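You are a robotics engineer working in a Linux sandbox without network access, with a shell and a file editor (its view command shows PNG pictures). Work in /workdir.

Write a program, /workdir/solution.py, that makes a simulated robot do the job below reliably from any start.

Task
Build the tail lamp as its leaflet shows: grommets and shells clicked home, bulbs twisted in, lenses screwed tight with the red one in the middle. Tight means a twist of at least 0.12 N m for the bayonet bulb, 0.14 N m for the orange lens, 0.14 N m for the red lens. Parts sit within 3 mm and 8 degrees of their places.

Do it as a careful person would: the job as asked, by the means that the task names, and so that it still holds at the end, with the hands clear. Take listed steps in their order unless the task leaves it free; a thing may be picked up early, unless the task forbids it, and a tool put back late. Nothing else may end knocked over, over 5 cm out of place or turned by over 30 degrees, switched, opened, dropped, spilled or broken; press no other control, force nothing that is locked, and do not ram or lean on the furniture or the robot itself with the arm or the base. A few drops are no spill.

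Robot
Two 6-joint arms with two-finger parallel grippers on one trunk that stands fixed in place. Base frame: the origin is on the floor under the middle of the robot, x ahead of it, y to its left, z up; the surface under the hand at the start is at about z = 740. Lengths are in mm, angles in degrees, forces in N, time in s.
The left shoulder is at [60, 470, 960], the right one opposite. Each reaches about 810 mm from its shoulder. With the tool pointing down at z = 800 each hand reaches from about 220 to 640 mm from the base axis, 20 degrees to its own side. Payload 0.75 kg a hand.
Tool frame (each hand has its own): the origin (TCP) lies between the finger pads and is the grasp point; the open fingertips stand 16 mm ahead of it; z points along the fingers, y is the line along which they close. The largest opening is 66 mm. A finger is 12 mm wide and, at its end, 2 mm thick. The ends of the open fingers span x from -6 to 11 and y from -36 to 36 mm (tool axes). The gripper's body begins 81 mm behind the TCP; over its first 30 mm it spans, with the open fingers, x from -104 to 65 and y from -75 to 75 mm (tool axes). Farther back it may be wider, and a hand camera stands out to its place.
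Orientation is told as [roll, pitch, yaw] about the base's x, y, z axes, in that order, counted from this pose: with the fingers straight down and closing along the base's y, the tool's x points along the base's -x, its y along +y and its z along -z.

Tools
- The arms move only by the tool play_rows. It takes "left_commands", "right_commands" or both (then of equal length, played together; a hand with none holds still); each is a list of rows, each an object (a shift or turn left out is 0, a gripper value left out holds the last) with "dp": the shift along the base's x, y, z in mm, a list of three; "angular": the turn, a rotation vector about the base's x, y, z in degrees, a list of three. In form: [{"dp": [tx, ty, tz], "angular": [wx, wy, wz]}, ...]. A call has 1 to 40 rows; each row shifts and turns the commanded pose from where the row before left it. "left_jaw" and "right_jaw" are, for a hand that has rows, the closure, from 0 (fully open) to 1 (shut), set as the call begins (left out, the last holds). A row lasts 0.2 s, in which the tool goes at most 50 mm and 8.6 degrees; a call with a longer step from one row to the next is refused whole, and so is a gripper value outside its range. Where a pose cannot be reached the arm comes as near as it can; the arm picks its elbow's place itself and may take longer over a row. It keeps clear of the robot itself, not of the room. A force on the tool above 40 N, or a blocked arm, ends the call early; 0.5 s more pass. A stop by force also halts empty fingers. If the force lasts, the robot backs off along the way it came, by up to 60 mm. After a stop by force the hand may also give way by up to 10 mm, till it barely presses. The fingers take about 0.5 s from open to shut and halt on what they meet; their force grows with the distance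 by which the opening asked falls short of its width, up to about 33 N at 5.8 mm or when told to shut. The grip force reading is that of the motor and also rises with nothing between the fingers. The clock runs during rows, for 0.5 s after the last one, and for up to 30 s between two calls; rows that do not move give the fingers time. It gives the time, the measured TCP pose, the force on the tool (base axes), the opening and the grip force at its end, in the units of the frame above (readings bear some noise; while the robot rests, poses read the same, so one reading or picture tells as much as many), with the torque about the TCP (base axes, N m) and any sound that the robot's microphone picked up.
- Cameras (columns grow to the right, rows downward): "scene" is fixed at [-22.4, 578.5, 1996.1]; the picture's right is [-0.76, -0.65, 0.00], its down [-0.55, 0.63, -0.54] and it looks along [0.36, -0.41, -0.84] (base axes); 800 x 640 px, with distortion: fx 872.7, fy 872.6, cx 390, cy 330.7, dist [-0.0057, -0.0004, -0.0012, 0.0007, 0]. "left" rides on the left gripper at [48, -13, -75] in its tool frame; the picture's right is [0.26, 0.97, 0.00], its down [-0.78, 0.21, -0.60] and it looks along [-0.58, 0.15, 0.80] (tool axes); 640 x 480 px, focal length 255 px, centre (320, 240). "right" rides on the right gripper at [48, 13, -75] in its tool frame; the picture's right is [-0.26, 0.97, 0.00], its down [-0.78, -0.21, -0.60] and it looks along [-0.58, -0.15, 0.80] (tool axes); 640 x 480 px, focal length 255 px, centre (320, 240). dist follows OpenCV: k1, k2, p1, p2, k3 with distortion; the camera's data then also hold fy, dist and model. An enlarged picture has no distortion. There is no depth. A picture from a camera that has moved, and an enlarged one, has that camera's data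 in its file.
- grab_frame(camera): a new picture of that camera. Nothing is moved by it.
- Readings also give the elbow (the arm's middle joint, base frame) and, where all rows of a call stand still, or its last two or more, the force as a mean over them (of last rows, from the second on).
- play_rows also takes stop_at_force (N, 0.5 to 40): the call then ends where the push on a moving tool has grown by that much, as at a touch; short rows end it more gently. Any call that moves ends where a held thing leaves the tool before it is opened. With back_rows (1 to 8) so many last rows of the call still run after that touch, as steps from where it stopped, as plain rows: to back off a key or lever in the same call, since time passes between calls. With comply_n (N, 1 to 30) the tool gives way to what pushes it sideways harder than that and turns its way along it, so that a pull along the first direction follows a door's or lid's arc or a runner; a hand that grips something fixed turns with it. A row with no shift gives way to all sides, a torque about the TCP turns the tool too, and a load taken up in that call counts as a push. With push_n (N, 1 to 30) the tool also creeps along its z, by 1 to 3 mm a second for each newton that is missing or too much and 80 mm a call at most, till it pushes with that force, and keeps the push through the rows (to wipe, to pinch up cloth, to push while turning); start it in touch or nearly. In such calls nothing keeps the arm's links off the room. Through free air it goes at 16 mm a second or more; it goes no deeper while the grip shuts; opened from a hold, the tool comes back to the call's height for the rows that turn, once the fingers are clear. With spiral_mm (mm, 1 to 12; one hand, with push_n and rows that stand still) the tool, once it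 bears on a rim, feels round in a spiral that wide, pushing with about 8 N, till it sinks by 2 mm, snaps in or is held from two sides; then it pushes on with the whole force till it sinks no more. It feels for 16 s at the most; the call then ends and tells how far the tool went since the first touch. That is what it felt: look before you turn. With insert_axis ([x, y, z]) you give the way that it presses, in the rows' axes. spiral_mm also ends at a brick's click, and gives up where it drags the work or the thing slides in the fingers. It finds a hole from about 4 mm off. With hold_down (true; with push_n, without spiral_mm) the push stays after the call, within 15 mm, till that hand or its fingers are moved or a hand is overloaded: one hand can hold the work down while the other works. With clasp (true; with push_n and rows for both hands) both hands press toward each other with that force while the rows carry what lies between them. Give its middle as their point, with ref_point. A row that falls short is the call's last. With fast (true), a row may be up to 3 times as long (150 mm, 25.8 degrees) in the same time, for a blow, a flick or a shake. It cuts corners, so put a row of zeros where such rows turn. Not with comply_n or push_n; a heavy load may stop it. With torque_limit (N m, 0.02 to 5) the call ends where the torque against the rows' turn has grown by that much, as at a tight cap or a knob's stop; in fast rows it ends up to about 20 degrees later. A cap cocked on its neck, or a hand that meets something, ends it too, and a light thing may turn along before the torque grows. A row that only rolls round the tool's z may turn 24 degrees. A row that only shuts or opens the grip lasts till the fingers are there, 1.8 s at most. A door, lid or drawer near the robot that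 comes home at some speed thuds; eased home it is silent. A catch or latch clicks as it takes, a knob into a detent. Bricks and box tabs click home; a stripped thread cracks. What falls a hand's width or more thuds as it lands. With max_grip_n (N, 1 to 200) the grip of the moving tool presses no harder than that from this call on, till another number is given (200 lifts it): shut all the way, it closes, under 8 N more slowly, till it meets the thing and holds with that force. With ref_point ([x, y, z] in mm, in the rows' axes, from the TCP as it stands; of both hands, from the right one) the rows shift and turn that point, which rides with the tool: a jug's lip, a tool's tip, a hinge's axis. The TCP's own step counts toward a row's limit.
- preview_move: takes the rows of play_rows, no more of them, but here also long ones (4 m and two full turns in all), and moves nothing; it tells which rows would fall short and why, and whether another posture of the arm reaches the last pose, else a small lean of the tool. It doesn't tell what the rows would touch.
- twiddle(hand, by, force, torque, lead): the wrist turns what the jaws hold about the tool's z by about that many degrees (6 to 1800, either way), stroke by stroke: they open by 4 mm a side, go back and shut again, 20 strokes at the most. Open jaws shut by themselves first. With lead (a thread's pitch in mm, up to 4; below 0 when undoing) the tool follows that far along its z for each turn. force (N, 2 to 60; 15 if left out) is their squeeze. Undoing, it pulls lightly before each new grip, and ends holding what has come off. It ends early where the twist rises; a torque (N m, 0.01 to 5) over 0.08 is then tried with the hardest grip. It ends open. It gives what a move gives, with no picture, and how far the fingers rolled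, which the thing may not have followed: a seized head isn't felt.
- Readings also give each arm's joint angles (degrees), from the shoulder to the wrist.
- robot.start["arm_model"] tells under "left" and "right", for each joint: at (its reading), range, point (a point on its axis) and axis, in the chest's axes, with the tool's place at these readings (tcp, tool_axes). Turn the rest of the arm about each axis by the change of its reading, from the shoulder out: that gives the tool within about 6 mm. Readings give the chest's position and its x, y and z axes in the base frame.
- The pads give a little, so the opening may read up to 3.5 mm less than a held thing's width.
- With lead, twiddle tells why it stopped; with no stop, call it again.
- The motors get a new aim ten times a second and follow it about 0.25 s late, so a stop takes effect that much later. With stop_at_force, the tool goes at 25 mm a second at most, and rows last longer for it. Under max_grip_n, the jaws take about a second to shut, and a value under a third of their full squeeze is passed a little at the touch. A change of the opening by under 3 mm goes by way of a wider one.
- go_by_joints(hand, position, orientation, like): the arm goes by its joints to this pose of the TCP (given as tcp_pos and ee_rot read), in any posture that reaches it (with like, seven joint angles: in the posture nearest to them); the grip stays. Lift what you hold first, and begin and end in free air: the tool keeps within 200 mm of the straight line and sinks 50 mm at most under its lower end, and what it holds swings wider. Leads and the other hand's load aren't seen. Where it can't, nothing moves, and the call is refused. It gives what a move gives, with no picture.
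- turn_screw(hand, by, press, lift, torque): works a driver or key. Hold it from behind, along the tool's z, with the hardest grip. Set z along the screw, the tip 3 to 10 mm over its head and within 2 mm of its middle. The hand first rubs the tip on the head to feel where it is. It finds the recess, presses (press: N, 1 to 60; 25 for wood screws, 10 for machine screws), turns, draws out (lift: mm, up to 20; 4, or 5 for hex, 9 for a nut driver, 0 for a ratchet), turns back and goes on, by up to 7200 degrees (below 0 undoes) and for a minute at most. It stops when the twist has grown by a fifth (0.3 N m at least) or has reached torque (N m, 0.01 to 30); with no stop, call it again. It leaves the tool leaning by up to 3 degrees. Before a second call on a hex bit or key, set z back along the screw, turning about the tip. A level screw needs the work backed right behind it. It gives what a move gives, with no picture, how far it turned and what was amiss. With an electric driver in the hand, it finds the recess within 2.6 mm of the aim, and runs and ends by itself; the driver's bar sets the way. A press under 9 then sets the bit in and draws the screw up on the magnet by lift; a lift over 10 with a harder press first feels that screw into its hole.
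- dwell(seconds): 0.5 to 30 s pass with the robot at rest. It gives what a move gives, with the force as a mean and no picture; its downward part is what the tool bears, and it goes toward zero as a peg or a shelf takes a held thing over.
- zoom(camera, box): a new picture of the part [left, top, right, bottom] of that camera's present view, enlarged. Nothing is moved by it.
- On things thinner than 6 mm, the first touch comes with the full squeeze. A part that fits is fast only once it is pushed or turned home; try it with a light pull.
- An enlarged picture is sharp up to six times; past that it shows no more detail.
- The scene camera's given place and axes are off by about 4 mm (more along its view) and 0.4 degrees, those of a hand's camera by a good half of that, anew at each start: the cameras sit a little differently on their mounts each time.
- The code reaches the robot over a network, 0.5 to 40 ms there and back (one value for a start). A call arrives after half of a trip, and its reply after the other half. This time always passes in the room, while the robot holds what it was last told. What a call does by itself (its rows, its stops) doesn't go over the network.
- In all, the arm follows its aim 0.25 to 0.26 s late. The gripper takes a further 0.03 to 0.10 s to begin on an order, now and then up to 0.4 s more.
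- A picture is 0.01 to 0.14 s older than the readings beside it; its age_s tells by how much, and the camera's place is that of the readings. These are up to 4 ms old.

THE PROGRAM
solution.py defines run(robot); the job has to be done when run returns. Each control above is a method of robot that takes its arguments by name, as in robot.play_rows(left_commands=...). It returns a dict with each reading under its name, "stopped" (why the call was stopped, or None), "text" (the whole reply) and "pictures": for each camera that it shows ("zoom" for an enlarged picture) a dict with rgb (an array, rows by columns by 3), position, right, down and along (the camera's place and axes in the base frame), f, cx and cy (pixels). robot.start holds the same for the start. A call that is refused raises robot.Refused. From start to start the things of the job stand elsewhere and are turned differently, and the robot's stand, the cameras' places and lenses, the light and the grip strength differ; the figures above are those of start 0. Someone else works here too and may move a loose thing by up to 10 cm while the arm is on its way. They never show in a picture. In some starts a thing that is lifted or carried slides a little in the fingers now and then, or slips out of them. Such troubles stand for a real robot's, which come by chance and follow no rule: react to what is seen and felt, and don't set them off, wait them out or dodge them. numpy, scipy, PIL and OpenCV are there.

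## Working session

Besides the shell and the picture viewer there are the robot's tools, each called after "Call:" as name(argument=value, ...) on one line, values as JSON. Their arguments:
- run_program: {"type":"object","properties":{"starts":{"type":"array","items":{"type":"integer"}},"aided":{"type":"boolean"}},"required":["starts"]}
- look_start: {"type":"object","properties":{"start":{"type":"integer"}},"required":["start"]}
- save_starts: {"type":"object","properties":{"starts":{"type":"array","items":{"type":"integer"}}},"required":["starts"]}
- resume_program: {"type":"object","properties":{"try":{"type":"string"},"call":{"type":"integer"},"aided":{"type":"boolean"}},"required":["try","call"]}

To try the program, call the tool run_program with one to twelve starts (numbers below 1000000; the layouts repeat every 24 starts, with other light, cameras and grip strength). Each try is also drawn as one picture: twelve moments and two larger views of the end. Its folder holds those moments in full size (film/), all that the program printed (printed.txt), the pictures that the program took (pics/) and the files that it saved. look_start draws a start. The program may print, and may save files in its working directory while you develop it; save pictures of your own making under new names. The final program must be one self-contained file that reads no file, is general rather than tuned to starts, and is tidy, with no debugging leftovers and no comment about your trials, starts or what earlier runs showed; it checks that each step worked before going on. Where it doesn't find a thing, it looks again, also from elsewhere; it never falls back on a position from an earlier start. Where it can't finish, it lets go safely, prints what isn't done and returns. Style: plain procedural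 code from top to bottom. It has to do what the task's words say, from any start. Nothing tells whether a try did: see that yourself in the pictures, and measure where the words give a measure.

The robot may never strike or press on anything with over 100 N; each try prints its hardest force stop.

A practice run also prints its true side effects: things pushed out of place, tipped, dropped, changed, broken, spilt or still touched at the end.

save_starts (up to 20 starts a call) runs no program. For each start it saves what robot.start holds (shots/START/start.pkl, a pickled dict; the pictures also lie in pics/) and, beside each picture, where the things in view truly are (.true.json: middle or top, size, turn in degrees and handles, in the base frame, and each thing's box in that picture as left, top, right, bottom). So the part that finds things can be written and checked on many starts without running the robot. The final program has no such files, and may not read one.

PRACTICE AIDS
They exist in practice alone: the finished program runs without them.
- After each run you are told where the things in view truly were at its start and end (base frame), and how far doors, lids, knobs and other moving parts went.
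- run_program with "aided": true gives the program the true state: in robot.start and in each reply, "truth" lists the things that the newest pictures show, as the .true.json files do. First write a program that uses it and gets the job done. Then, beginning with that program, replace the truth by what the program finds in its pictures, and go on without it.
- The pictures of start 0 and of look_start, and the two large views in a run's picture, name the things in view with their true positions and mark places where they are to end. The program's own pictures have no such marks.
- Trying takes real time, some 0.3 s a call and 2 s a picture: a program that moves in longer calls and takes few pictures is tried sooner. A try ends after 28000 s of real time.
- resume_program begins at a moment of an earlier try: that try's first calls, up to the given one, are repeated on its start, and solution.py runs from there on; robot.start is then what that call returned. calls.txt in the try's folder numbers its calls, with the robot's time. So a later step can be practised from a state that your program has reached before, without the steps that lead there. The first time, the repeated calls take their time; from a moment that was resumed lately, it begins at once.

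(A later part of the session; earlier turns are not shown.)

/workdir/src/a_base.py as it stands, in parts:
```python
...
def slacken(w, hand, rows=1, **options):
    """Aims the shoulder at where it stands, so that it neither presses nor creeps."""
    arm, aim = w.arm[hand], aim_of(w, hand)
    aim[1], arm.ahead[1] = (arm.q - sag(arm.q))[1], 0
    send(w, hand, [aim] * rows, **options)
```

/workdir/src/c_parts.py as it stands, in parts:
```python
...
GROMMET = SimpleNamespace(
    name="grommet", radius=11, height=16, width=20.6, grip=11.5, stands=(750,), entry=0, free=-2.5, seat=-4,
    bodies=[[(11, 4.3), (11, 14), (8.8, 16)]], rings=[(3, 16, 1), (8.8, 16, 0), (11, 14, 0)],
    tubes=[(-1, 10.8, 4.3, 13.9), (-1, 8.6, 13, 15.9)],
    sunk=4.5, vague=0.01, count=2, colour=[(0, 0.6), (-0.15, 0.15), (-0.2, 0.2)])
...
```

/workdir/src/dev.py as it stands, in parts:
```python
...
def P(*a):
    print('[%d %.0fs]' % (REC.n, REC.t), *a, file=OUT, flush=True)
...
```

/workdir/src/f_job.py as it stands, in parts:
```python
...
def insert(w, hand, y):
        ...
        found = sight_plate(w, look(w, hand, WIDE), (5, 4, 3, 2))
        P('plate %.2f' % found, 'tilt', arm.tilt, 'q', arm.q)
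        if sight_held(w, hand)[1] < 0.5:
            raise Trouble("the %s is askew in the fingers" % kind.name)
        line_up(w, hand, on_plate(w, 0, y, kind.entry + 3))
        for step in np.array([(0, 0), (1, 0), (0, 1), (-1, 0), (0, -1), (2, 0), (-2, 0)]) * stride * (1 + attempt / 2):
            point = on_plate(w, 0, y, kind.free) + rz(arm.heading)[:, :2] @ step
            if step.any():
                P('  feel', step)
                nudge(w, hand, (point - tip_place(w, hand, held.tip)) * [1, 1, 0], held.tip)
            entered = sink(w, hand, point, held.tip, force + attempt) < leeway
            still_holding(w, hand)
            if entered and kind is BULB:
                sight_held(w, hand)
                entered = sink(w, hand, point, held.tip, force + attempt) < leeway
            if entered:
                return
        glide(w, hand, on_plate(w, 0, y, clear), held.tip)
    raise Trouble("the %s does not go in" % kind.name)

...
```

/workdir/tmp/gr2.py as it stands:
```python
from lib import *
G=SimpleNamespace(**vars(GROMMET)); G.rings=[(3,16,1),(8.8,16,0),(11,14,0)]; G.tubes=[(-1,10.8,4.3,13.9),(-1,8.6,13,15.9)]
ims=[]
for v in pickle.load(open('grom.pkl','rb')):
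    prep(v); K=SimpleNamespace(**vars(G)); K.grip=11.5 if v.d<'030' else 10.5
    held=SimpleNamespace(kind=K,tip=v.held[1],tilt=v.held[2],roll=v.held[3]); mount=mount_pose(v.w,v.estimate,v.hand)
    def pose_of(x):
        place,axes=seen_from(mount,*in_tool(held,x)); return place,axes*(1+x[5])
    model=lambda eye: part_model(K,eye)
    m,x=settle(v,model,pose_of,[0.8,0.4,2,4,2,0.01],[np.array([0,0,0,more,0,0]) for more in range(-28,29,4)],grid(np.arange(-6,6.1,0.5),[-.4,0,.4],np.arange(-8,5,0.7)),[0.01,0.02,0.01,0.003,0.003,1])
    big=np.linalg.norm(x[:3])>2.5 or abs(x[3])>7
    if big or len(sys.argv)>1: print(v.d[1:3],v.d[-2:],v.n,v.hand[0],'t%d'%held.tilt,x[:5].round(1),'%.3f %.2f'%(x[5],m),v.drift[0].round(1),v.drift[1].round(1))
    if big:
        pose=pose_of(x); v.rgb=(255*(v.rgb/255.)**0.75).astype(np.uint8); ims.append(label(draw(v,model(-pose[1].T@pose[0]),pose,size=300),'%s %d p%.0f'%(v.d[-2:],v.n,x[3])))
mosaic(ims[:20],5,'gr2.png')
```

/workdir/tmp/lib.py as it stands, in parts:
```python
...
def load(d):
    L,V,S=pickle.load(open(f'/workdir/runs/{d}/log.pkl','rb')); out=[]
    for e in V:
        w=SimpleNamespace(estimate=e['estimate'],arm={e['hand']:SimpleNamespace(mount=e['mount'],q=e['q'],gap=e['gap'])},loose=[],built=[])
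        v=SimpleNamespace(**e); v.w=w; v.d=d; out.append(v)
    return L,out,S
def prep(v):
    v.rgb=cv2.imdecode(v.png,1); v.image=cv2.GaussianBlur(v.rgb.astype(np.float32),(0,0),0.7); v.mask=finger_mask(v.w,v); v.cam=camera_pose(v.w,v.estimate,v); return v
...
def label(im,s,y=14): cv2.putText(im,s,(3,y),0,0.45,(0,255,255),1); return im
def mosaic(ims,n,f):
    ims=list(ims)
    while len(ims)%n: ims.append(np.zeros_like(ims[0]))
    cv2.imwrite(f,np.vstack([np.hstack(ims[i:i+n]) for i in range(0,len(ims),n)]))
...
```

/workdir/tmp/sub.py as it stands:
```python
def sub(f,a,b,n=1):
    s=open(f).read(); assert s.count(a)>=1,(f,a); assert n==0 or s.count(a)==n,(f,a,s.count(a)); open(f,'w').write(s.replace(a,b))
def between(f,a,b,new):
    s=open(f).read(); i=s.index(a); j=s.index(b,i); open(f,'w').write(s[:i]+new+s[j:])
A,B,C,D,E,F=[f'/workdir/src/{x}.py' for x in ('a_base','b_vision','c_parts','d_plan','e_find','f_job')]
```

```bash
cd /workdir/tmp && python3 gr2.py all | awk '{print}' | cut -c1-110 | grep " l " ; python3 - <<'E'
exec(open('/workdir/tmp/lib.py').read())
L,V,S=load('032_start46'); ims=[]
for v in V:
    if v.n in (76,87,155,173,234,246,268,404,413,426):
        prep(v); ims.append(label(cv2.resize((255*(v.rgb[...,::-1]/255.)**0.7).astype(np.uint8),(300,225)),'%d %s'%(v.n,v.caller[-3])))
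mosaic(ims,5,'gr4.png')
E
```

```text
27 24 133 l t2 [ 0.1  0.4  0.7 -2.1 -0.5] 0.004 1.35 [ 0.8 -0.5 -0.5] [ 1.3  0.9 21.5]
27 26 120 l t2 [ 0.9  0.3  0.8 -1.8 -1. ] 0.002 1.39 [-0.7  0.  -0.3] [ 2.2 -1.  24.7]
27 27 109 l t2 [ 0.3  0.3  0.7 -1.6 -0.6] 0.003 1.41 [ 0.6  0.6 -0.3] [-0.2  0.8 21.8]
27 28 113 l t2 [ 0.5  0.5  0.5 -1.6 -0.8] 0.005 1.35 [0.6 0.5 0.5] [ 1.   0.  20.7]
27 30 100 l t2 [ 1.3  0.4  0.8 -1.8 -0.6] 0.002 1.30 [-0.5  0.   0.2] [-0.5  1.7 20.4]
27 31 105 l t2 [ 2.5  0.4  3.3 -1.1 -0.6] 0.001 1.34 [-1.7  1.2 -1.6] [ 0.5  0.6 21. ]
27 32 103 l t2 [ 0.5  0.4  1.3 -1.8 -0.9] 0.001 1.40 [-0.1  0.   0. ] [-0.3  0.7 21.5]
27 33 114 l t2 [ 1.3  0.4  2.1 -1.9  0. ] 0.002 1.37 [-0.8  1.7 -0.7] [ 0.6 -0.1 22.1]
27 39 106 l t2 [-0.5  0.4  1.9 -1.5 -0.3] 0.001 1.35 [ 0.1  0.  -0.3] [ 0.2  0.6 20. ]
27 43 105 l t2 [ 0.5  0.3  1.8 -1.3 -0.8] -0.002 1.35 [-0.2  0.2 -0.3] [-0.7  0.8 19.5]
27 47 112 l t2 [-0.3  0.3  1.6 -2.2 -2. ] 0.004 1.39 [-0.4 -0.3 -0.1] [-0.3  0.3 23.4]
30 25 104 l t2 [ 0.3  0.4  1.4 -0.8 -0.2] 0.002 1.36 [-0.8  0.  -0.3] [-1.1  1.3 19.7]
30 29 114 l t2 [-1.   0.2  1.1 -1.3 -0.6] -0.002 1.34 [-0.6  0.3  0.9] [-0.8  0.  21.3]
30 34 110 l t2 [ 2.1  0.4  1.2 -1.6 -0. ] 0.009 1.33 [ 1.   1.3 -0.1] [-0.4  0.9 21.5]
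30 35 108 l t2 [-0.6  0.5  1.6 -2.  -0.5] 0.005 1.34 [-0.1 -1.4 -0.8] [-0.3  0.8 19.2]
30 36 110 l t2 [ 0.7  0.2  0.9 -2.  -0.5] -0.003 1.36 [-0.8  1.4  0.3] [-0.8  0.2 21.3]
30 37 107 l t47 [-2.   0.4 -8.  28.2  0. ] -0.000 0.09 [ -2.2   7.3 -26.6] [ 4.1 -1.2 48.5]
30 38 106 l t2 [ 0.3  0.4  1.6 -1.7 -0.8] 0.002 1.38 [0.4 0.  0.4] [-1.  -0.4 23.7]
30 40 105 l t2 [ 0.8  0.4  0.8 -1.9 -0.7] 0.006 1.38 [0.3 0.2 0. ] [-1.2  1.4 20.5]
30 41 108 l t2 [-0.3  0.3  1.4 -1.2 -0.4] 0.003 1.36 [-1.6  0.3 -0.4] [ 1.3 -0.8 23.3]
30 42 115 l t2 [ 0.   0.4  1.9 -1.9 -0.3] 0.001 1.40 [-0.1  1.3  0.2] [-0.9  1.5 18.3]
30 44 130 l t2 [-1.2  0.3  1.2 -1.7 -0.8] 0.003 1.39 [ 0.4 -0.1  0. ] [-0.6 -0.1 18.9]
30 46 98 l t2 [ 0.   0.2  1.  -1.4 -6.4] 0.003 1.34 [0.3 0.7 0.1] [ 0.6 -0.6 20.5]
```

View /workdir/tmp/gr4.png

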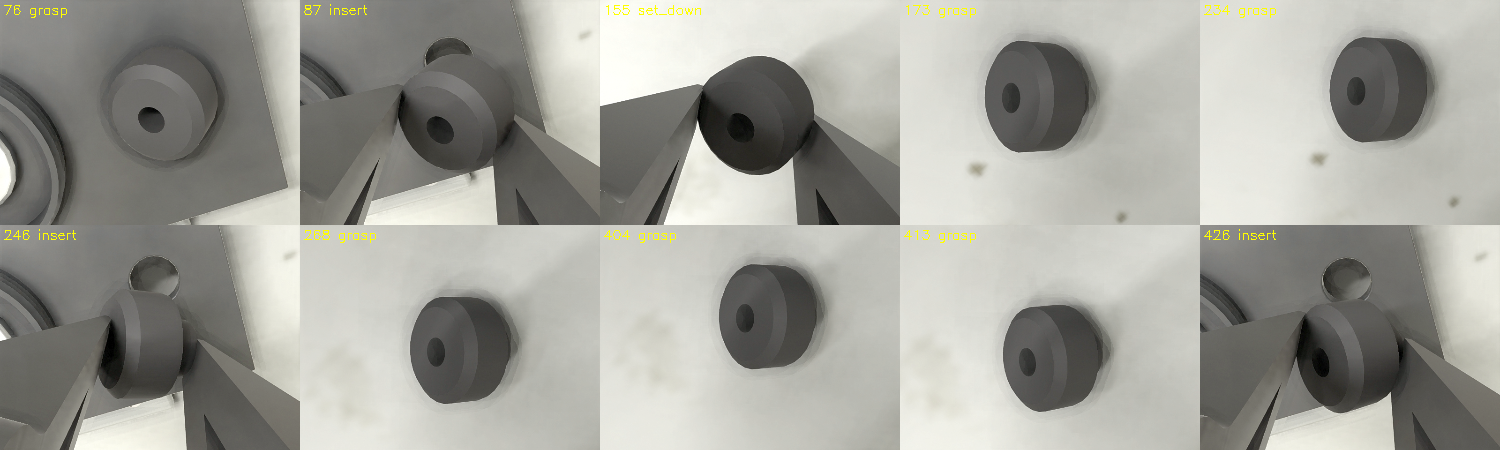

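```bash
cd /workdir && python3 - <<'EE'
exec(open('/workdir/tmp/sub.py').read())
sub(F,'''                P('  feel', step)
''','''                P('  feel', step)
                if kind is GROMMET:
                    slacken(w, hand)
''')
EE
./build.sh src/f_job.py src/dev.py; cd tmp; (python3 plan2.py 0 > p0.txt &  python3 plan2.py 1 > p1.txt; wait); cat p0.txt p1.txt | sort -n | cut -c1-230
```

```text
0 r2 r2>grommet 370,30>l2 | l29 l14 l2 | l29 l14 l2 | l29 l14 l2 | r41 r23 r8 | l23 l32 r8 | r44 r29 r8 | 2s
1 r2 r2>grommet 370,30>l2 | l29 l14 l2 | l29 l14 l2 | l29 l14 l2 | r41 r23 r8 | r44 r26 r8 | r44 r23 r44 | 3s
2 r2 r2>grommet 370,30>l2 | l29 l14 l2 | l29 l14 l2 | l29 l14 l2 | r41 r23 r8 | r44 r26 r8 | r44 r32 r26 | 3s
3 r2 r2>grommet 370,30>l2 | l29 l14 l2 | l29 l14 l2 | l29 l14 l2 | r41 r23 r8 | l20 r26 r8 | r44 r23 r8 | 2s
4 r2 r2>grommet 370,30>l2 | l29 l14 l2 | l29 l14 l2 | l29 l14 l2 | r41 r23 r8 | r44 r26 r8 | r44 r35 r8 | 3s
5 r2 r2>grommet 370,30>l2 | l29 l14 l2 | l29 l14 l2 | l29 l14 l2 | r41 r23 r8 | l14 l26 r8 | r44 r35 r8 | 2s
6 r2 r2>grommet 370,30>l2 | l29 l14 l2 | l29 l14 l2 | l29 l14 l2 | r41 r23 r8 | r44 r26 r8 | r44 r23 r35 | 3s
7 r2 r2>grommet 370,30>l2 | l29 l14 l2 | l29 l14 l2 | l29 l14 l2 | r41 r23 r8 | l32 r26 r8 | r44 r26 r8 | 2s
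8 r2 r2>grommet 370,30>l2 | l29 l14 l2 | l29 l14 l2 | l29 l14 l2 | r41 r23 r8 | l32 r26 r8 | r44 r35 r8 | 3s
9 r2 r2>grommet 370,30>l2 | l29 l14 l2 | l29 l14 l2 | l29 l14 l2 | r41 r23 r8 | r44 r26 r8 | r44 r38 r8 | 3s
10 r2 r2>grommet 370,30>l2 | l29 l14 l2 | l29 l14 l2 | l29 l14 l2 | r41 r23 r8 | l23 r26 r8 | r44 r23 r17 | 2s
11 r2 r2>grommet 370,30>l2 | l29 l14 l2 | l29 l14 l2 | l29 l14 l2 | r41 r23 r8 | r44 r26 r8 | r44 r23 r20 | 3s
12 r2 r2>grommet 370,30>l2 | l29 l14 l2 | l29 l14 l2 | l29 l14 l2 | r41 r23 r17 | l20 l32 r8 | r44 r23 r35 | 3s
13 r2 r2>grommet 370,30>l2 | l29 l14 l2 | l29 l14 l2 | l29 l14 l2 | r41 r23 r8 | l17 l23 r8 | r44 r26 r8 | 2s
14 r2 r2>grommet 370,30>l2 | l29 l14 l2 | l29 l14 l2 | l29 l14 l17 | r41 r23 r8 | r44 r26 r8 | r44 r35 r8 | 2s
15 r2 r2>grommet 370,30>l2 | l29 l14 l2 | l29 l14 l2 | l29 l14 l2 | r41 r23 ? | l26 r26 r8 | r44 r50 r8 | 3s
16 r2 r2>grommet 370,30>l2 | l29 l14 l2 | l29 l14 l2 | l29 l14 l2 | r41 r23 r20>red lens 370,30>r32 | r44 r26 r8 | r44 l14 r8 | 7s
17 r2 r2>grommet 370,30>l2 | l29 l14 l2 | l29 l14 l2 | l29 l14 l2 | r41 r23 r8 | r44 r26 r8 | r44 r23 r32 | 3s
18 r2 r2>grommet 370,30>l2 | l29 l14 l2 | l29 l14 l2 | l29 l14 l2 | r41 r23 r14 | r44 r26 r8 | r44 r23 r53 | 3s
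19 r2 r2>grommet 370,30>l2 | l29 l14 l2 | l29 l14 l2 | l29 l14 l2 | r41 r23 r8 | l23 l32 r8 | r44 r23 r47 | 3s
20 r2 r2>grommet 370,30>l2 | l29 l14 l2 | l29 l14 l2 | l29 l14 l2 | r41 r26 r8 | l23 r26 r8 | r44 r23 r29 | 3s
21 r2 r2>grommet 370,30>l2 | l29 l14 l2 | l29 l14 l2 | l29 l14 l2 | r41 r23 r17 | l17 l29 r8 | r44 r32 r8 | 3s
22 r2 r2>grommet 370,30>l2 | l29 l14 l2 | l29 l14 l2 | l29 l14 l2 | r41 r23 r8 | l8 l20 r8 | r44 r23 r20 | 2s
23 r2 r2>grommet 370,30>l2 | l29 l14 l2 | l29 l14 l2 | l29 l14 l2 | r41 r23 r8 | r44 r26 r8 | r44 r23 r44 | 3s
```

Call:
run_program(starts=[25,37,46,45,48,49,50,51,52,53,54,55], aided=true)

```text
start 25: the program ran to its end; ended at 1468 s after 1056 calls; force stops 0; side effects: none; picture: runs/033_start25/film.png
truly, at the start (base frame, mm): coil spring middle [338.0, 288.0, 755.0], turned -57.0 degrees; brown rivet disc middle [386.0, 320.0, 759.0], turned -57.0 degrees; chrome reflector middle [546.0, -145.0, 747.0], turned -91.0 degrees; coil spring middle [370.0, 238.0, 755.0], turned 13.0 degrees; brown rivet disc middle [419.0, 269.0, 759.0], turned -32.0 degrees; chrome reflector middle [520.0, -268.0, 747.0], turned -75.0 degrees; coil spring middle [403.0, 187.0, 755.0], turned 83.0 degrees; brown rivet disc middle [452.0, 219.0, 759.0], turned -7.0 degrees; chrome reflector middle [503.0, -382.0, 747.0], turned -60.0 degrees; holder shell middle [435.0, 351.0, 767.0], turned -57.0 degrees; bayonet bulb middle [420.0, -227.0, 762.0], turned -88.0 degrees; orange lens middle [732.0, -186.0, 774.0], turned -85.0 degrees; holder shell middle [468.0, 301.0, 767.0], turned -57.0 degrees; bayonet bulb middle [422.0, -272.0, 762.0], turned -88.0 degrees; red lens middle [618.0, -197.0, 774.0], turned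 -97.0 degrees; holder shell middle [500.0, 251.0, 767.0], turned -57.0 degrees
truly, at the end (base frame, mm): coil spring middle [495.0, 107.0, 777.0], turned -61.0 degrees; chrome reflector middle [495.0, -57.0, 800.0], turned -52.0 degrees; brown rivet disc middle [495.0, 107.0, 787.0], turned -72.0 degrees; chrome reflector middle [495.0, 25.0, 800.0], turned -88.0 degrees; chrome reflector middle [495.0, 107.0, 800.0], turned -57.0 degrees; holder shell middle [495.0, -57.0, 786.0], turned -40.0 degrees; bayonet bulb middle [495.0, 25.0, 809.0], turned 151.0 degrees; orange lens middle [495.0, -57.0, 800.0], turned -36.0 degrees; holder shell middle [495.0, 107.0, 786.0], turned -72.0 degrees; red lens middle [495.0, 25.0, 800.0], turned -73.0 degrees; holder shell middle [495.0, 25.0, 786.0], turned -76.0 degrees; bayonet bulb middle [495.0, 107.0, 809.0], turned 179.0 degrees; orange lens middle [495.0, 107.0, 800.0], turned -18.0 degrees; mounting grommet middle [495.0, -111.0, 768.0], turned -117.0 degrees; mounting grommet middle [495.0, 161.0, 768.0], turned -22.0 degrees; bulb rest middle [424.0, -316.0, 748.0], turned -89.0 degrees
The tail lamp is built.

start 37: the program ran to its end; ended at 1594 s after 1081 calls; force stops 0; side effects: none; picture: runs/033_start37/film.png
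truly, at the start (base frame, mm): coil spring middle [373.0, 340.0, 755.0], turned -56.0 degrees; brown rivet disc middle [421.0, 372.0, 759.0], turned -56.0 degrees; chrome reflector middle [468.0, -215.0, 747.0], turned -98.0 degrees; coil spring middle [406.0, 290.0, 755.0], turned 14.0 degrees; brown rivet disc middle [454.0, 323.0, 759.0], turned -31.0 degrees; chrome reflector middle [460.0, -284.0, 747.0], turned -92.0 degrees; coil spring middle [440.0, 240.0, 755.0], turned 84.0 degrees; brown rivet disc middle [488.0, 273.0, 759.0], turned -6.0 degrees; chrome reflector middle [536.0, -347.0, 747.0], turned -51.0 degrees; holder shell middle [469.0, 405.0, 767.0], turned -56.0 degrees; bayonet bulb middle [379.0, -84.0, 762.0], turned -127.0 degrees; orange lens middle [614.0, -250.0, 774.0], turned -111.0 degrees; holder shell middle [502.0, 355.0, 767.0], turned -56.0 degrees; bayonet bulb middle [352.0, -120.0, 762.0], turned -127.0 degrees; red lens middle [625.0, -110.0, 774.0], turned -89.0 degrees; holder shell middle [536.0, 305.0, 767.0], turned -56.0 degrees
truly, at the end (base frame, mm): chrome reflector middle [495.0, -57.0, 800.0], turned -87.0 degrees; chrome reflector middle [495.0, 107.0, 800.0], turned -86.0 degrees; chrome reflector middle [495.0, 25.0, 800.0], turned 23.0 degrees; holder shell middle [495.0, 107.0, 786.0], turned -86.0 degrees; bayonet bulb middle [495.0, 107.0, 809.0], turned -178.0 degrees; orange lens middle [495.0, -57.0, 800.0], turned -118.0 degrees; holder shell middle [495.0, 25.0, 786.0], turned -78.0 degrees; bayonet bulb middle [495.0, 25.0, 809.0], turned -175.0 degrees; red lens middle [495.0, 25.0, 800.0], turned -72.0 degrees; holder shell middle [495.0, -57.0, 786.0], turned -48.0 degrees; bayonet bulb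 middle [495.0, -57.0, 809.0], turned 155.0 degrees; orange lens middle [495.0, 107.0, 800.0], turned -24.0 degrees; mounting grommet middle [495.0, -111.0, 768.0], turned -137.0 degrees; mounting grommet middle [495.0, 161.0, 768.0], turned -138.0 degrees; parts board middle [454.0, 323.0, 750.0], turned -56.0 degrees; bulb rest middle [326.0, -153.0, 748.0], turned -127.0 degrees
The tail lamp is built.

start 46: the program ran to its end; ended at 1456 s after 973 calls; force stops 0; side effects: none; picture: runs/033_start46/film.png
truly, at the start (base frame, mm): coil spring middle [469.0, 394.0, 755.0], turned -94.0 degrees; brown rivet disc middle [527.0, 390.0, 759.0], turned -94.0 degrees; chrome reflector middle [539.0, -208.0, 747.0], turned -90.0 degrees; coil spring middle [464.0, 335.0, 755.0], turned -24.0 degrees; brown rivet disc middle [522.0, 330.0, 759.0], turned -69.0 degrees; chrome reflector middle [471.0, -213.0, 747.0], turned -110.0 degrees; coil spring middle [460.0, 275.0, 755.0], turned 46.0 degrees; brown rivet disc middle [518.0, 270.0, 759.0], turned -44.0 degrees; chrome reflector middle [553.0, -290.0, 747.0], turned -119.0 degrees; holder shell middle [585.0, 385.0, 767.0], turned -94.0 degrees; bayonet bulb middle [310.0, -82.0, 762.0], turned -65.0 degrees; orange lens middle [675.0, -258.0, 774.0], turned -70.0 degrees; holder shell middle [580.0, 326.0, 767.0], turned -94.0 degrees; bayonet bulb middle [330.0, -122.0, 762.0], turned -65.0 degrees; red lens middle [611.0, -168.0, 774.0], turned -83.0 degrees; holder shell middle [575.0, 266.0, 767.0], turned -94.0 degrees
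truly, at the end (base frame, mm): chrome reflector middle [494.0, 25.0, 800.0], turned -41.0 degrees; chrome reflector middle [495.0, -57.0, 800.0], turned -97.0 degrees; chrome reflector middle [495.0, 107.0, 800.0], turned -126.0 degrees; holder shell middle [495.0, 25.0, 786.0], turned -130.0 degrees; bayonet bulb middle [495.0, 107.0, 809.0], turned -110.0 degrees; orange lens middle [495.0, -57.0, 800.0], turned -45.0 degrees; holder shell middle [495.0, 107.0, 786.0], turned -118.0 degrees; bayonet bulb middle [495.0, 25.0, 809.0], turned -118.0 degrees; red lens middle [495.0, 25.0, 800.0], turned -68.0 degrees; holder shell middle [495.0, -57.0, 786.0], turned -161.0 degrees; bayonet bulb middle [495.0, -57.0, 809.0], turned -132.0 degrees; orange lens middle [495.0, 107.0, 800.0], turned -71.0 degrees; mounting grommet middle [495.0, -111.0, 768.0], turned -115.0 degrees; mounting grommet middle [495.0, 161.0, 768.0], turned -22.0 degrees; parts board middle [523.0, 331.0, 750.0], turned -94.0 degrees; bulb rest middle [351.0, -161.0, 748.0], turned -64.0 degrees
The tail lamp is built.

start 45: the program ran to its end; ended at 1542 s after 1055 calls; force stops 0; side effects: none; picture: runs/033_start45/film.png
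truly, at the start (base frame, mm): coil spring middle [401.0, 349.0, 755.0], turned -88.0 degrees; brown rivet disc middle [459.0, 351.0, 759.0], turned -88.0 degrees; chrome reflector middle [609.0, -155.0, 747.0], turned -100.0 degrees; coil spring middle [402.0, 289.0, 755.0], turned -18.0 degrees; brown rivet disc middle [460.0, 291.0, 759.0], turned -63.0 degrees; chrome reflector middle [543.0, -239.0, 747.0], turned -90.0 degrees; coil spring middle [404.0, 229.0, 755.0], turned 52.0 degrees; brown rivet disc middle [462.0, 231.0, 759.0], turned -38.0 degrees; chrome reflector middle [467.0, -376.0, 747.0], turned -63.0 degrees; holder shell middle [517.0, 353.0, 767.0], turned -88.0 degrees; bayonet bulb middle [369.0, -91.0, 762.0], turned -62.0 degrees; orange lens middle [615.0, -247.0, 774.0], turned -92.0 degrees; holder shell middle [518.0, 293.0, 767.0], turned -88.0 degrees; bayonet bulb middle [391.0, -131.0, 762.0], turned -62.0 degrees; red lens middle [613.0, -67.0, 774.0], turned -111.0 degrees; holder shell middle [520.0, 233.0, 767.0], turned -88.0 degrees
truly, at the end (base frame, mm): chrome reflector middle [495.0, -57.0, 800.0], turned -66.0 degrees; chrome reflector middle [495.0, 25.0, 800.0], turned -21.0 degrees; chrome reflector middle [495.0, 106.0, 800.0], turned -40.0 degrees; holder shell middle [495.0, 25.0, 786.0], turned -120.0 degrees; bayonet bulb middle [495.0, 107.0, 809.0], turned -130.0 degrees; orange lens middle [495.0, 107.0, 800.0], turned -21.0 degrees; holder shell middle [495.0, 107.0, 786.0], turned -97.0 degrees; bayonet bulb middle [495.0, 25.0, 809.0], turned -118.0 degrees; red lens middle [495.0, 25.0, 800.0], turned -103.0 degrees; holder shell middle [495.0, -57.0, 786.0], turned -159.0 degrees; bayonet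 bulb middle [495.0, -57.0, 809.0], turned -149.0 degrees; orange lens middle [495.0, -57.0, 800.0], turned -83.0 degrees; mounting grommet middle [495.0, 161.0, 768.0], turned 42.0 degrees; mounting grommet middle [495.0, -111.0, 768.0], turned -52.0 degrees; parts board middle [462.0, 289.0, 750.0], turned -88.0 degrees; bulb rest middle [415.0, -169.0, 748.0], turned -61.0 degrees
The tail lamp is built.

start 48: the program ran to its end; ended at 1656 s after 1114 calls; force stops 0; side effects: none; picture: runs/033_start48/film.png
truly, at the start (base frame, mm): coil spring middle [411.0, 399.0, 755.0], turned -124.0 degrees; brown rivet disc middle [459.0, 366.0, 759.0], turned -124.0 degrees; chrome reflector middle [486.0, -195.0, 747.0], turned -57.0 degrees; coil spring middle [377.0, 349.0, 755.0], turned -54.0 degrees; brown rivet disc middle [425.0, 317.0, 759.0], turned -99.0 degrees; chrome reflector middle [562.0, -155.0, 747.0], turned -69.0 degrees; coil spring middle [344.0, 299.0, 755.0], turned 16.0 degrees; brown rivet disc middle [392.0, 267.0, 759.0], turned -74.0 degrees; chrome reflector middle [494.0, -359.0, 747.0], turned -65.0 degrees; holder shell middle [507.0, 334.0, 767.0], turned -124.0 degrees; bayonet bulb middle [387.0, -97.0, 762.0], turned -99.0 degrees; orange lens middle [642.0, -261.0, 774.0], turned -95.0 degrees; holder shell middle [474.0, 284.0, 767.0], turned -124.0 degrees; bayonet bulb middle [379.0, -141.0, 762.0], turned -99.0 degrees; red lens middle [649.0, -136.0, 774.0], turned -88.0 degrees; holder shell middle [440.0, 234.0, 767.0], turned -124.0 degrees
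truly, at the end (base frame, mm): chrome reflector middle [495.0, -57.0, 800.0], turned -45.0 degrees; chrome reflector middle [495.0, 25.0, 800.0], turned -62.0 degrees; chrome reflector middle [495.0, 107.0, 800.0], turned -53.0 degrees; holder shell middle [495.0, -57.0, 786.0], turned -120.0 degrees; bayonet bulb middle [495.0, 107.0, 809.0], turned -163.0 degrees; orange lens middle [495.0, 107.0, 800.0], turned -87.0 degrees; holder shell middle [495.0, 107.0, 786.0], turned -140.0 degrees; bayonet bulb middle [495.0, 25.0, 809.0], turned -161.0 degrees; red lens middle [495.0, 25.0, 800.0], turned -81.0 degrees; holder shell middle [495.0, 25.0, 786.0], turned -138.0 degrees; bayonet bulb middle [495.0, -57.0, 809.0], turned -169.0 degrees; orange lens middle [495.0, -57.0, 800.0], turned -15.0 degrees; mounting grommet middle [495.0, 161.0, 768.0], turned -74.0 degrees; mounting grommet middle [495.0, -111.0, 768.0], turned -103.0 degrees; parts board middle [426.0, 318.0, 750.0], turned -124.0 degrees; bulb rest middle [375.0, -185.0, 748.0], turned -98.0 degrees
The tail lamp is built.

start 49: the program ran to its end; ended at 1461 s after 991 calls; force stops 0; side effects: none; picture: runs/033_start49/film.png
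truly, at the start (base frame, mm): coil spring middle [338.0, 288.0, 755.0], turned -57.0 degrees; brown rivet disc middle [386.0, 320.0, 759.0], turned -57.0 degrees; chrome reflector middle [546.0, -145.0, 747.0], turned -91.0 degrees; coil spring middle [370.0, 238.0, 755.0], turned 13.0 degrees; brown rivet disc middle [419.0, 269.0, 759.0], turned -32.0 degrees; chrome reflector middle [520.0, -267.0, 747.0], turned -75.0 degrees; coil spring middle [403.0, 188.0, 755.0], turned 83.0 degrees; brown rivet disc middle [452.0, 219.0, 759.0], turned -7.0 degrees; chrome reflector middle [503.0, -381.0, 747.0], turned -59.0 degrees; holder shell middle [435.0, 351.0, 767.0], turned -57.0 degrees; bayonet bulb middle [420.0, -227.0, 762.0], turned -88.0 degrees; orange lens middle [732.0, -186.0, 774.0], turned -85.0 degrees; holder shell middle [468.0, 301.0, 767.0], turned -57.0 degrees; bayonet bulb middle [422.0, -272.0, 762.0], turned -88.0 degrees; red lens middle [618.0, -197.0, 774.0], turned -97.0 degrees; holder shell middle [500.0, 251.0, 767.0], turned -57.0 degrees
truly, at the end (base frame, mm): chrome reflector middle [495.0, -57.0, 800.0], turned -51.0 degrees; chrome reflector middle [495.0, 25.0, 800.0], turned -76.0 degrees; chrome reflector middle [494.0, 107.0, 800.0], turned -55.0 degrees; holder shell middle [495.0, -57.0, 786.0], turned -37.0 degrees; orange lens middle [725.0, -235.0, 768.0], turned 4.0 degrees; bayonet bulb middle [495.0, -57.0, 809.0], turned -159.0 degrees; red lens middle [495.0, 25.0, 804.0], turned -75.0 degrees; orange lens middle [495.0, 107.0, 804.0], turned -7.0 degrees; mounting grommet middle [495.0, -111.0, 768.0], turned -117.0 degrees; mounting grommet middle [495.0, 161.0, 768.0], turned -23.0 degrees; bulb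 rest middle [424.0, -316.0, 748.0], turned -88.0 degrees; parts board middle [420.0, 269.0, 750.0], turned -57.0 degrees
Stopped: no orange lens was found
Not done: put in the right orange lens
Not done: tighten the right orange lens
Not done: tighten the middle red lens
Not done: tighten the left orange lens

start 50: the program ran to its end; ended at 1452 s after 1009 calls; force stops 0; side effects: none; picture: runs/033_start50/film.png
truly, at the start (base frame, mm): coil spring middle [383.0, 350.0, 755.0], turned -71.0 degrees; brown rivet disc middle [437.0, 369.0, 759.0], turned -71.0 degrees; chrome reflector middle [573.0, -140.0, 747.0], turned -94.0 degrees; coil spring middle [402.0, 293.0, 755.0], turned -1.0 degrees; brown rivet disc middle [457.0, 312.0, 759.0], turned -46.0 degrees; chrome reflector middle [535.0, -244.0, 747.0], turned -113.0 degrees; coil spring middle [422.0, 236.0, 755.0], turned 69.0 degrees; brown rivet disc middle [477.0, 255.0, 759.0], turned -21.0 degrees; chrome reflector middle [576.0, -381.0, 747.0], turned -68.0 degrees; holder shell middle [492.0, 388.0, 767.0], turned -71.0 degrees; bayonet bulb middle [404.0, -193.0, 762.0], turned -81.0 degrees; orange lens middle [697.0, -257.0, 774.0], turned -111.0 degrees; holder shell middle [512.0, 331.0, 767.0], turned -71.0 degrees; bayonet bulb middle [411.0, -237.0, 762.0], turned -81.0 degrees; red lens middle [669.0, -156.0, 774.0], turned -103.0 degrees; holder shell middle [532.0, 274.0, 767.0], turned -71.0 degrees
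truly, at the end (base frame, mm): chrome reflector middle [495.0, 25.0, 800.0], turned -98.0 degrees; chrome reflector middle [495.0, -57.0, 800.0], turned -94.0 degrees; chrome reflector middle [495.0, 107.0, 800.0], turned -64.0 degrees; holder shell middle [495.0, 107.0, 786.0], turned -99.0 degrees; orange lens middle [495.0, -57.0, 800.0], turned -82.0 degrees; holder shell middle [495.0, 25.0, 786.0], turned -80.0 degrees; bayonet bulb middle [495.0, 25.0, 809.0], turned 173.0 degrees; red lens middle [495.0, 25.0, 800.0], turned -94.0 degrees; holder shell middle [495.0, -57.0, 786.0], turned -62.0 degrees; bayonet bulb middle [495.0, 107.0, 809.0], turned -157.0 degrees; orange lens middle [495.0, 107.0, 800.0], turned -7.0 degrees; mounting grommet middle [495.0, 161.0, 768.0], turned -74.0 degrees; mounting grommet middle [495.0, -111.0, 768.0], turned -104.0 degrees; parts board middle [457.0, 311.0, 750.0], turned -71.0 degrees; bulb rest middle [422.0, -279.0, 748.0], turned -81.0 degrees
The tail lamp is built.

start 51: the program ran to its end; ended at 1490 s after 1010 calls; force stops 0; side effects: none; picture: runs/033_start51/film.png
truly, at the start (base frame, mm): coil spring middle [471.0, 412.0, 755.0], turned -119.0 degrees; brown rivet disc middle [521.0, 384.0, 759.0], turned -119.0 degrees; chrome reflector middle [554.0, -180.0, 747.0], turned -92.0 degrees; coil spring middle [442.0, 359.0, 755.0], turned -49.0 degrees; brown rivet disc middle [493.0, 331.0, 759.0], turned -94.0 degrees; chrome reflector middle [482.0, -231.0, 747.0], turned -93.0 degrees; coil spring middle [413.0, 306.0, 755.0], turned 21.0 degrees; brown rivet disc middle [464.0, 279.0, 759.0], turned -69.0 degrees; chrome reflector middle [442.0, -388.0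, 747.0], turned -95.0 degrees; holder shell middle [572.0, 356.0, 767.0], turned -119.0 degrees; bayonet bulb middle [384.0, -98.0, 762.0], turned -79.0 degrees; orange lens middle [621.0, -256.0, 774.0], turned -71.0 degrees; holder shell middle [544.0, 304.0, 767.0], turned -119.0 degrees; bayonet bulb middle [393.0, -142.0, 762.0], turned -79.0 degrees; red lens middle [628.0, -151.0, 774.0], turned -86.0 degrees; holder shell middle [515.0, 251.0, 767.0], turned -119.0 degrees
truly, at the end (base frame, mm): chrome reflector middle [495.0, 25.0, 800.0], turned -101.0 degrees; chrome reflector middle [495.0, -57.0, 800.0], turned -79.0 degrees; chrome reflector middle [495.0, 107.0, 800.0], turned -74.0 degrees; holder shell middle [495.0, -57.0, 786.0], turned -118.0 degrees; bayonet bulb middle [495.0, 107.0, 809.0], turned -128.0 degrees; orange lens middle [495.0, -57.0, 800.0], turned -49.0 degrees; holder shell middle [495.0, 107.0, 786.0], turned -145.0 degrees; bayonet bulb middle [495.0, 25.0, 809.0], turned -162.0 degrees; red lens middle [495.0, 25.0, 800.0], turned -60.0 degrees; holder shell middle [495.0, 25.0, 786.0], turned -164.0 degrees; bayonet bulb middle [495.0, -57.0, 809.0], turned -143.0 degrees; orange lens middle [495.0, 107.0, 800.0], turned -85.0 degrees; mounting grommet middle [495.0, 161.0, 768.0], turned -90.0 degrees; mounting grommet middle [495.0, -111.0, 768.0], turned -108.0 degrees; parts board middle [492.0, 332.0, 750.0], turned -119.0 degrees; bulb rest middle [401.0, -182.0, 748.0], turned -78.0 degrees
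The tail lamp is built.

start 52: the program ran to its end; ended at 901 s after 456 calls; force stops 0; side effects: none; picture: runs/033_start52/film.png
truly, at the start (base frame, mm): coil spring middle [454.0, 342.0, 755.0], turned -98.0 degrees; brown rivet disc middle [512.0, 334.0, 759.0], turned -98.0 degrees; chrome reflector middle [604.0, -199.0, 747.0], turned -108.0 degrees; coil spring middle [446.0, 283.0, 755.0], turned -28.0 degrees; brown rivet disc middle [503.0, 275.0, 759.0], turned -73.0 degrees; chrome reflector middle [518.0, -198.0, 747.0], turned -81.0 degrees; coil spring middle [437.0, 224.0, 755.0], turned 42.0 degrees; brown rivet disc middle [495.0, 215.0, 759.0], turned -48.0 degrees; chrome reflector middle [548.0, -381.0, 747.0], turned -77.0 degrees; holder shell middle [569.0, 326.0, 767.0], turned -98.0 degrees; bayonet bulb middle [427.0, -163.0, 762.0], turned -90.0 degrees; orange lens middle [719.0, -231.0, 774.0], turned -68.0 degrees; holder shell middle [561.0, 267.0, 767.0], turned -98.0 degrees; bayonet bulb middle [427.0, -208.0, 762.0], turned -90.0 degrees; red lens middle [651.0, -103.0, 774.0], turned -120.0 degrees; holder shell middle [552.0, 207.0, 767.0], turned -98.0 degrees
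truly, at the end (base frame, mm): coil spring middle [454.0, 342.0, 755.0], turned -98.0 degrees; brown rivet disc middle [512.0, 334.0, 759.0], turned -98.0 degrees; chrome reflector middle [604.0, -199.0, 747.0], turned -108.0 degrees; coil spring middle [446.0, 283.0, 755.0], turned -28.0 degrees; brown rivet disc middle [503.0, 275.0, 759.0], turned -73.0 degrees; chrome reflector middle [518.0, -198.0, 747.0], turned -81.0 degrees; coil spring middle [437.0, 224.0, 755.0], turned 42.0 degrees; brown rivet disc middle [495.0, 215.0, 759.0], turned -48.0 degrees; chrome reflector middle [548.0, -381.0, 747.0], turned -77.0 degrees; holder shell middle [569.0, 326.0, 767.0], turned -98.0 degrees; bayonet bulb middle [427.0, -164.0, 762.0], turned -90.0 degrees; orange lens middle [719.0, -231.0, 774.0], turned -68.0 degrees; holder shell middle [561.0, 267.0, 767.0], turned -98.0 degrees; bayonet bulb middle [427.0, -209.0, 762.0], turned -90.0 degrees; red lens middle [651.0, -103.0, 774.0], turned -120.0 degrees; holder shell middle [552.0, 207.0, 767.0], turned -98.0 degrees
Stopped: no grommet was found
Not done: put in the left grommet
Not done: click home the left grommet
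Not done: put in the right spring
Not done: put in the middle spring
Not done: put in the left spring
Not done: put in the right rivet disc
Not done: put in the middle rivet disc
Not done: put in the left rivet disc
Not done: put in the right shell
Not done: click home the right shell
Not done: put in the middle shell
Not done: click home the middle shell
Not done: put in the left shell
Not done: click home the left shell
Not done: put in the left reflector
Not done: put in the middle reflector
Not done: put in the right reflector
Not done: put in the left bulb
Not done: put in the middle bulb
Not done: put in the right bulb
Not done: tighten the left bulb
Not done: tighten the middle bulb
Not done: tighten the right bulb
Not done: put in the left orange lens
Not done: put in the middle red lens
Not done: put in the right orange lens
Not done: tighten the right orange lens
Not done: tighten the middle red lens
Not done: tighten the left orange lens

start 53: the program ran to its end; ended at 1496 s after 1010 calls; force stops 0; side effects: none; picture: runs/033_start53/film.png
truly, at the start (base frame, mm): coil spring middle [403.0, 346.0, 755.0], turned -65.0 degrees; brown rivet disc middle [455.0, 370.0, 759.0], turned -65.0 degrees; chrome reflector middle [603.0, -144.0, 747.0], turned -93.0 degrees; coil spring middle [428.0, 292.0, 755.0], turned 5.0 degrees; brown rivet disc middle [480.0, 316.0, 759.0], turned -40.0 degrees; chrome reflector middle [581.0, -277.0, 747.0], turned -109.0 degrees; coil spring middle [453.0, 237.0, 755.0], turned 75.0 degrees; brown rivet disc middle [505.0, 261.0, 759.0], turned -15.0 degrees; chrome reflector middle [493.0, -313.0, 747.0], turned -55.0 degrees; holder shell middle [508.0, 394.0, 767.0], turned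 -65.0 degrees; bayonet bulb middle [393.0, -62.0, 762.0], turned -73.0 degrees; orange lens middle [682.0, -261.0, 774.0], turned -82.0 degrees; holder shell middle [533.0, 340.0, 767.0], turned -65.0 degrees; bayonet bulb middle [407.0, -105.0, 762.0], turned -73.0 degrees; red lens middle [683.0, -145.0, 774.0], turned -108.0 degrees; holder shell middle [558.0, 285.0, 767.0], turned -65.0 degrees
truly, at the end (base frame, mm): chrome reflector middle [495.0, 25.0, 800.0], turned -76.0 degrees; chrome reflector middle [495.0, 107.0, 800.0], turned -37.0 degrees; chrome reflector middle [495.0, -57.0, 800.0], turned -31.0 degrees; holder shell middle [495.0, 107.0, 786.0], turned -95.0 degrees; bayonet bulb middle [495.0, 107.0, 809.0], turned -130.0 degrees; orange lens middle [495.0, 107.0, 800.0], turned -18.0 degrees; holder shell middle [495.0, 25.0, 786.0], turned -76.0 degrees; bayonet bulb middle [495.0, 25.0, 809.0], turned -151.0 degrees; red lens middle [495.0, 25.0, 800.0], turned -77.0 degrees; holder shell middle [495.0, -57.0, 786.0], turned -56.0 degrees; bayonet bulb middle [495.0, -57.0, 809.0], turned -156.0 degrees; orange lens middle [495.0, -57.0, 800.0], turned -77.0 degrees; mounting grommet middle [495.0, 161.0, 768.0], turned -81.0 degrees; mounting grommet middle [495.0, -111.0, 768.0], turned -104.0 degrees; parts board middle [480.0, 316.0, 750.0], turned -65.0 degrees; bulb rest middle [420.0, -148.0, 748.0], turned -73.0 degrees
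The tail lamp is built.

start 54: the program ran to its end; ended at 1564 s after 1081 calls; force stops 0; side effects: none; picture: runs/033_start54/film.png
truly, at the start (base frame, mm): coil spring middle [451.0, 369.0, 755.0], turned -114.0 degrees; brown rivet disc middle [504.0, 345.0, 759.0], turned -114.0 degrees; chrome reflector middle [536.0, -145.0, 747.0], turned -88.0 degrees; coil spring middle [427.0, 314.0, 755.0], turned -44.0 degrees; brown rivet disc middle [479.0, 290.0, 759.0], turned -89.0 degrees; chrome reflector middle [551.0, -286.0, 747.0], turned -86.0 degrees; coil spring middle [402.0, 260.0, 755.0], turned 26.0 degrees; brown rivet disc middle [455.0, 236.0, 759.0], turned -64.0 degrees; chrome reflector middle [544.0, -382.0, 747.0], turned -91.0 degrees; holder shell middle [557.0, 321.0, 767.0], turned -114.0 degrees; bayonet bulb middle [473.0, -145.0, 762.0], turned -109.0 degrees; orange lens middle [719.0, -223.0, 774.0], turned -80.0 degrees; holder shell middle [532.0, 267.0, 767.0], turned -114.0 degrees; bayonet bulb middle [458.0, -187.0, 762.0], turned -109.0 degrees; red lens middle [616.0, -167.0, 774.0], turned -74.0 degrees; holder shell middle [507.0, 212.0, 767.0], turned -114.0 degrees
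truly, at the end (base frame, mm): chrome reflector middle [495.0, -57.0, 800.0], turned -32.0 degrees; chrome reflector middle [495.0, 107.0, 800.0], turned -93.0 degrees; chrome reflector middle [495.0, 26.0, 800.0], turned -14.0 degrees; holder shell middle [495.0, -57.0, 786.0], turned -108.0 degrees; bayonet bulb middle [495.0, 25.0, 809.0], turned 143.0 degrees; orange lens middle [495.0, -57.0, 800.0], turned -40.0 degrees; holder shell middle [495.0, 107.0, 786.0], turned -131.0 degrees; red lens middle [495.0, 25.0, 800.0], turned -52.0 degrees; holder shell middle [495.0, 25.0, 786.0], turned -140.0 degrees; bayonet bulb middle [495.0, 107.0, 809.0], turned -142.0 degrees; orange lens middle [495.0, 107.0, 800.0], turned -32.0 degrees; mounting grommet middle [495.0, 161.0, 768.0], turned -101.0 degrees; mounting grommet middle [495.0, -111.0, 768.0], turned -104.0 degrees; parts board middle [479.0, 291.0, 750.0], turned -115.0 degrees; bulb rest middle [442.0, -228.0, 748.0], turned -110.0 degrees
The tail lamp is built.

start 55: the program ran to its end; ended at 1494 s after 1014 calls; force stops 0; side effects: none; picture: runs/033_start55/film.png
truly, at the start (base frame, mm): coil spring middle [436.0, 408.0, 755.0], turned -91.0 degrees; brown rivet disc middle [494.0, 406.0, 759.0], turned -91.0 degrees; chrome reflector middle [546.0, -206.0, 747.0], turned -94.0 degrees; coil spring middle [434.0, 348.0, 755.0], turned -21.0 degrees; brown rivet disc middle [492.0, 346.0, 759.0], turned -66.0 degrees; chrome reflector middle [538.0, -288.0, 747.0], turned -97.0 degrees; coil spring middle [433.0, 288.0, 755.0], turned 49.0 degrees; brown rivet disc middle [491.0, 286.0, 759.0], turned -41.0 degrees; chrome reflector middle [469.0,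 -383.0, 747.0], turned -110.0 degrees; holder shell middle [552.0, 405.0, 767.0], turned -91.0 degrees; bayonet bulb middle [340.0, -158.0, 762.0], turned -53.0 degrees; orange lens middle [653.0, -247.0, 774.0], turned -125.0 degrees; holder shell middle [550.0, 345.0, 767.0], turned -91.0 degrees; bayonet bulb middle [367.0, -194.0, 762.0], turned -53.0 degrees; red lens middle [633.0, -130.0, 774.0], turned -70.0 degrees; holder shell middle [549.0, 285.0, 767.0], turned -91.0 degrees
truly, at the end (base frame, mm): chrome reflector middle [494.0, 25.0, 800.0], turned -50.0 degrees; chrome reflector middle [495.0, -57.0, 800.0], turned -74.0 degrees; chrome reflector middle [494.0, 107.0, 800.0], turned -97.0 degrees; holder shell middle [495.0, 25.0, 786.0], turned -128.0 degrees; bayonet bulb middle [495.0, 107.0, 809.0], turned -115.0 degrees; orange lens middle [495.0, 107.0, 800.0], turned -78.0 degrees; holder shell middle [495.0, 107.0, 786.0], turned -115.0 degrees; bayonet bulb middle [495.0, -57.0, 809.0], turned -138.0 degrees; red lens middle [495.0, 25.0, 800.0], turned -120.0 degrees; holder shell middle [495.0, -57.0, 786.0], turned -159.0 degrees; bayonet bulb middle [495.0, 25.0, 809.0], turned -171.0 degrees; orange lens middle [495.0, -57.0, 800.0], turned -81.0 degrees; mounting grommet middle [495.0, 161.0, 768.0], turned 43.0 degrees; mounting grommet middle [495.0, -111.0, 768.0], turned 6.0 degrees; parts board middle [492.0, 346.0, 750.0], turned -91.0 degrees; bulb rest middle [398.0, -226.0, 748.0], turned -54.0 degrees
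The tail lamp is built.
```

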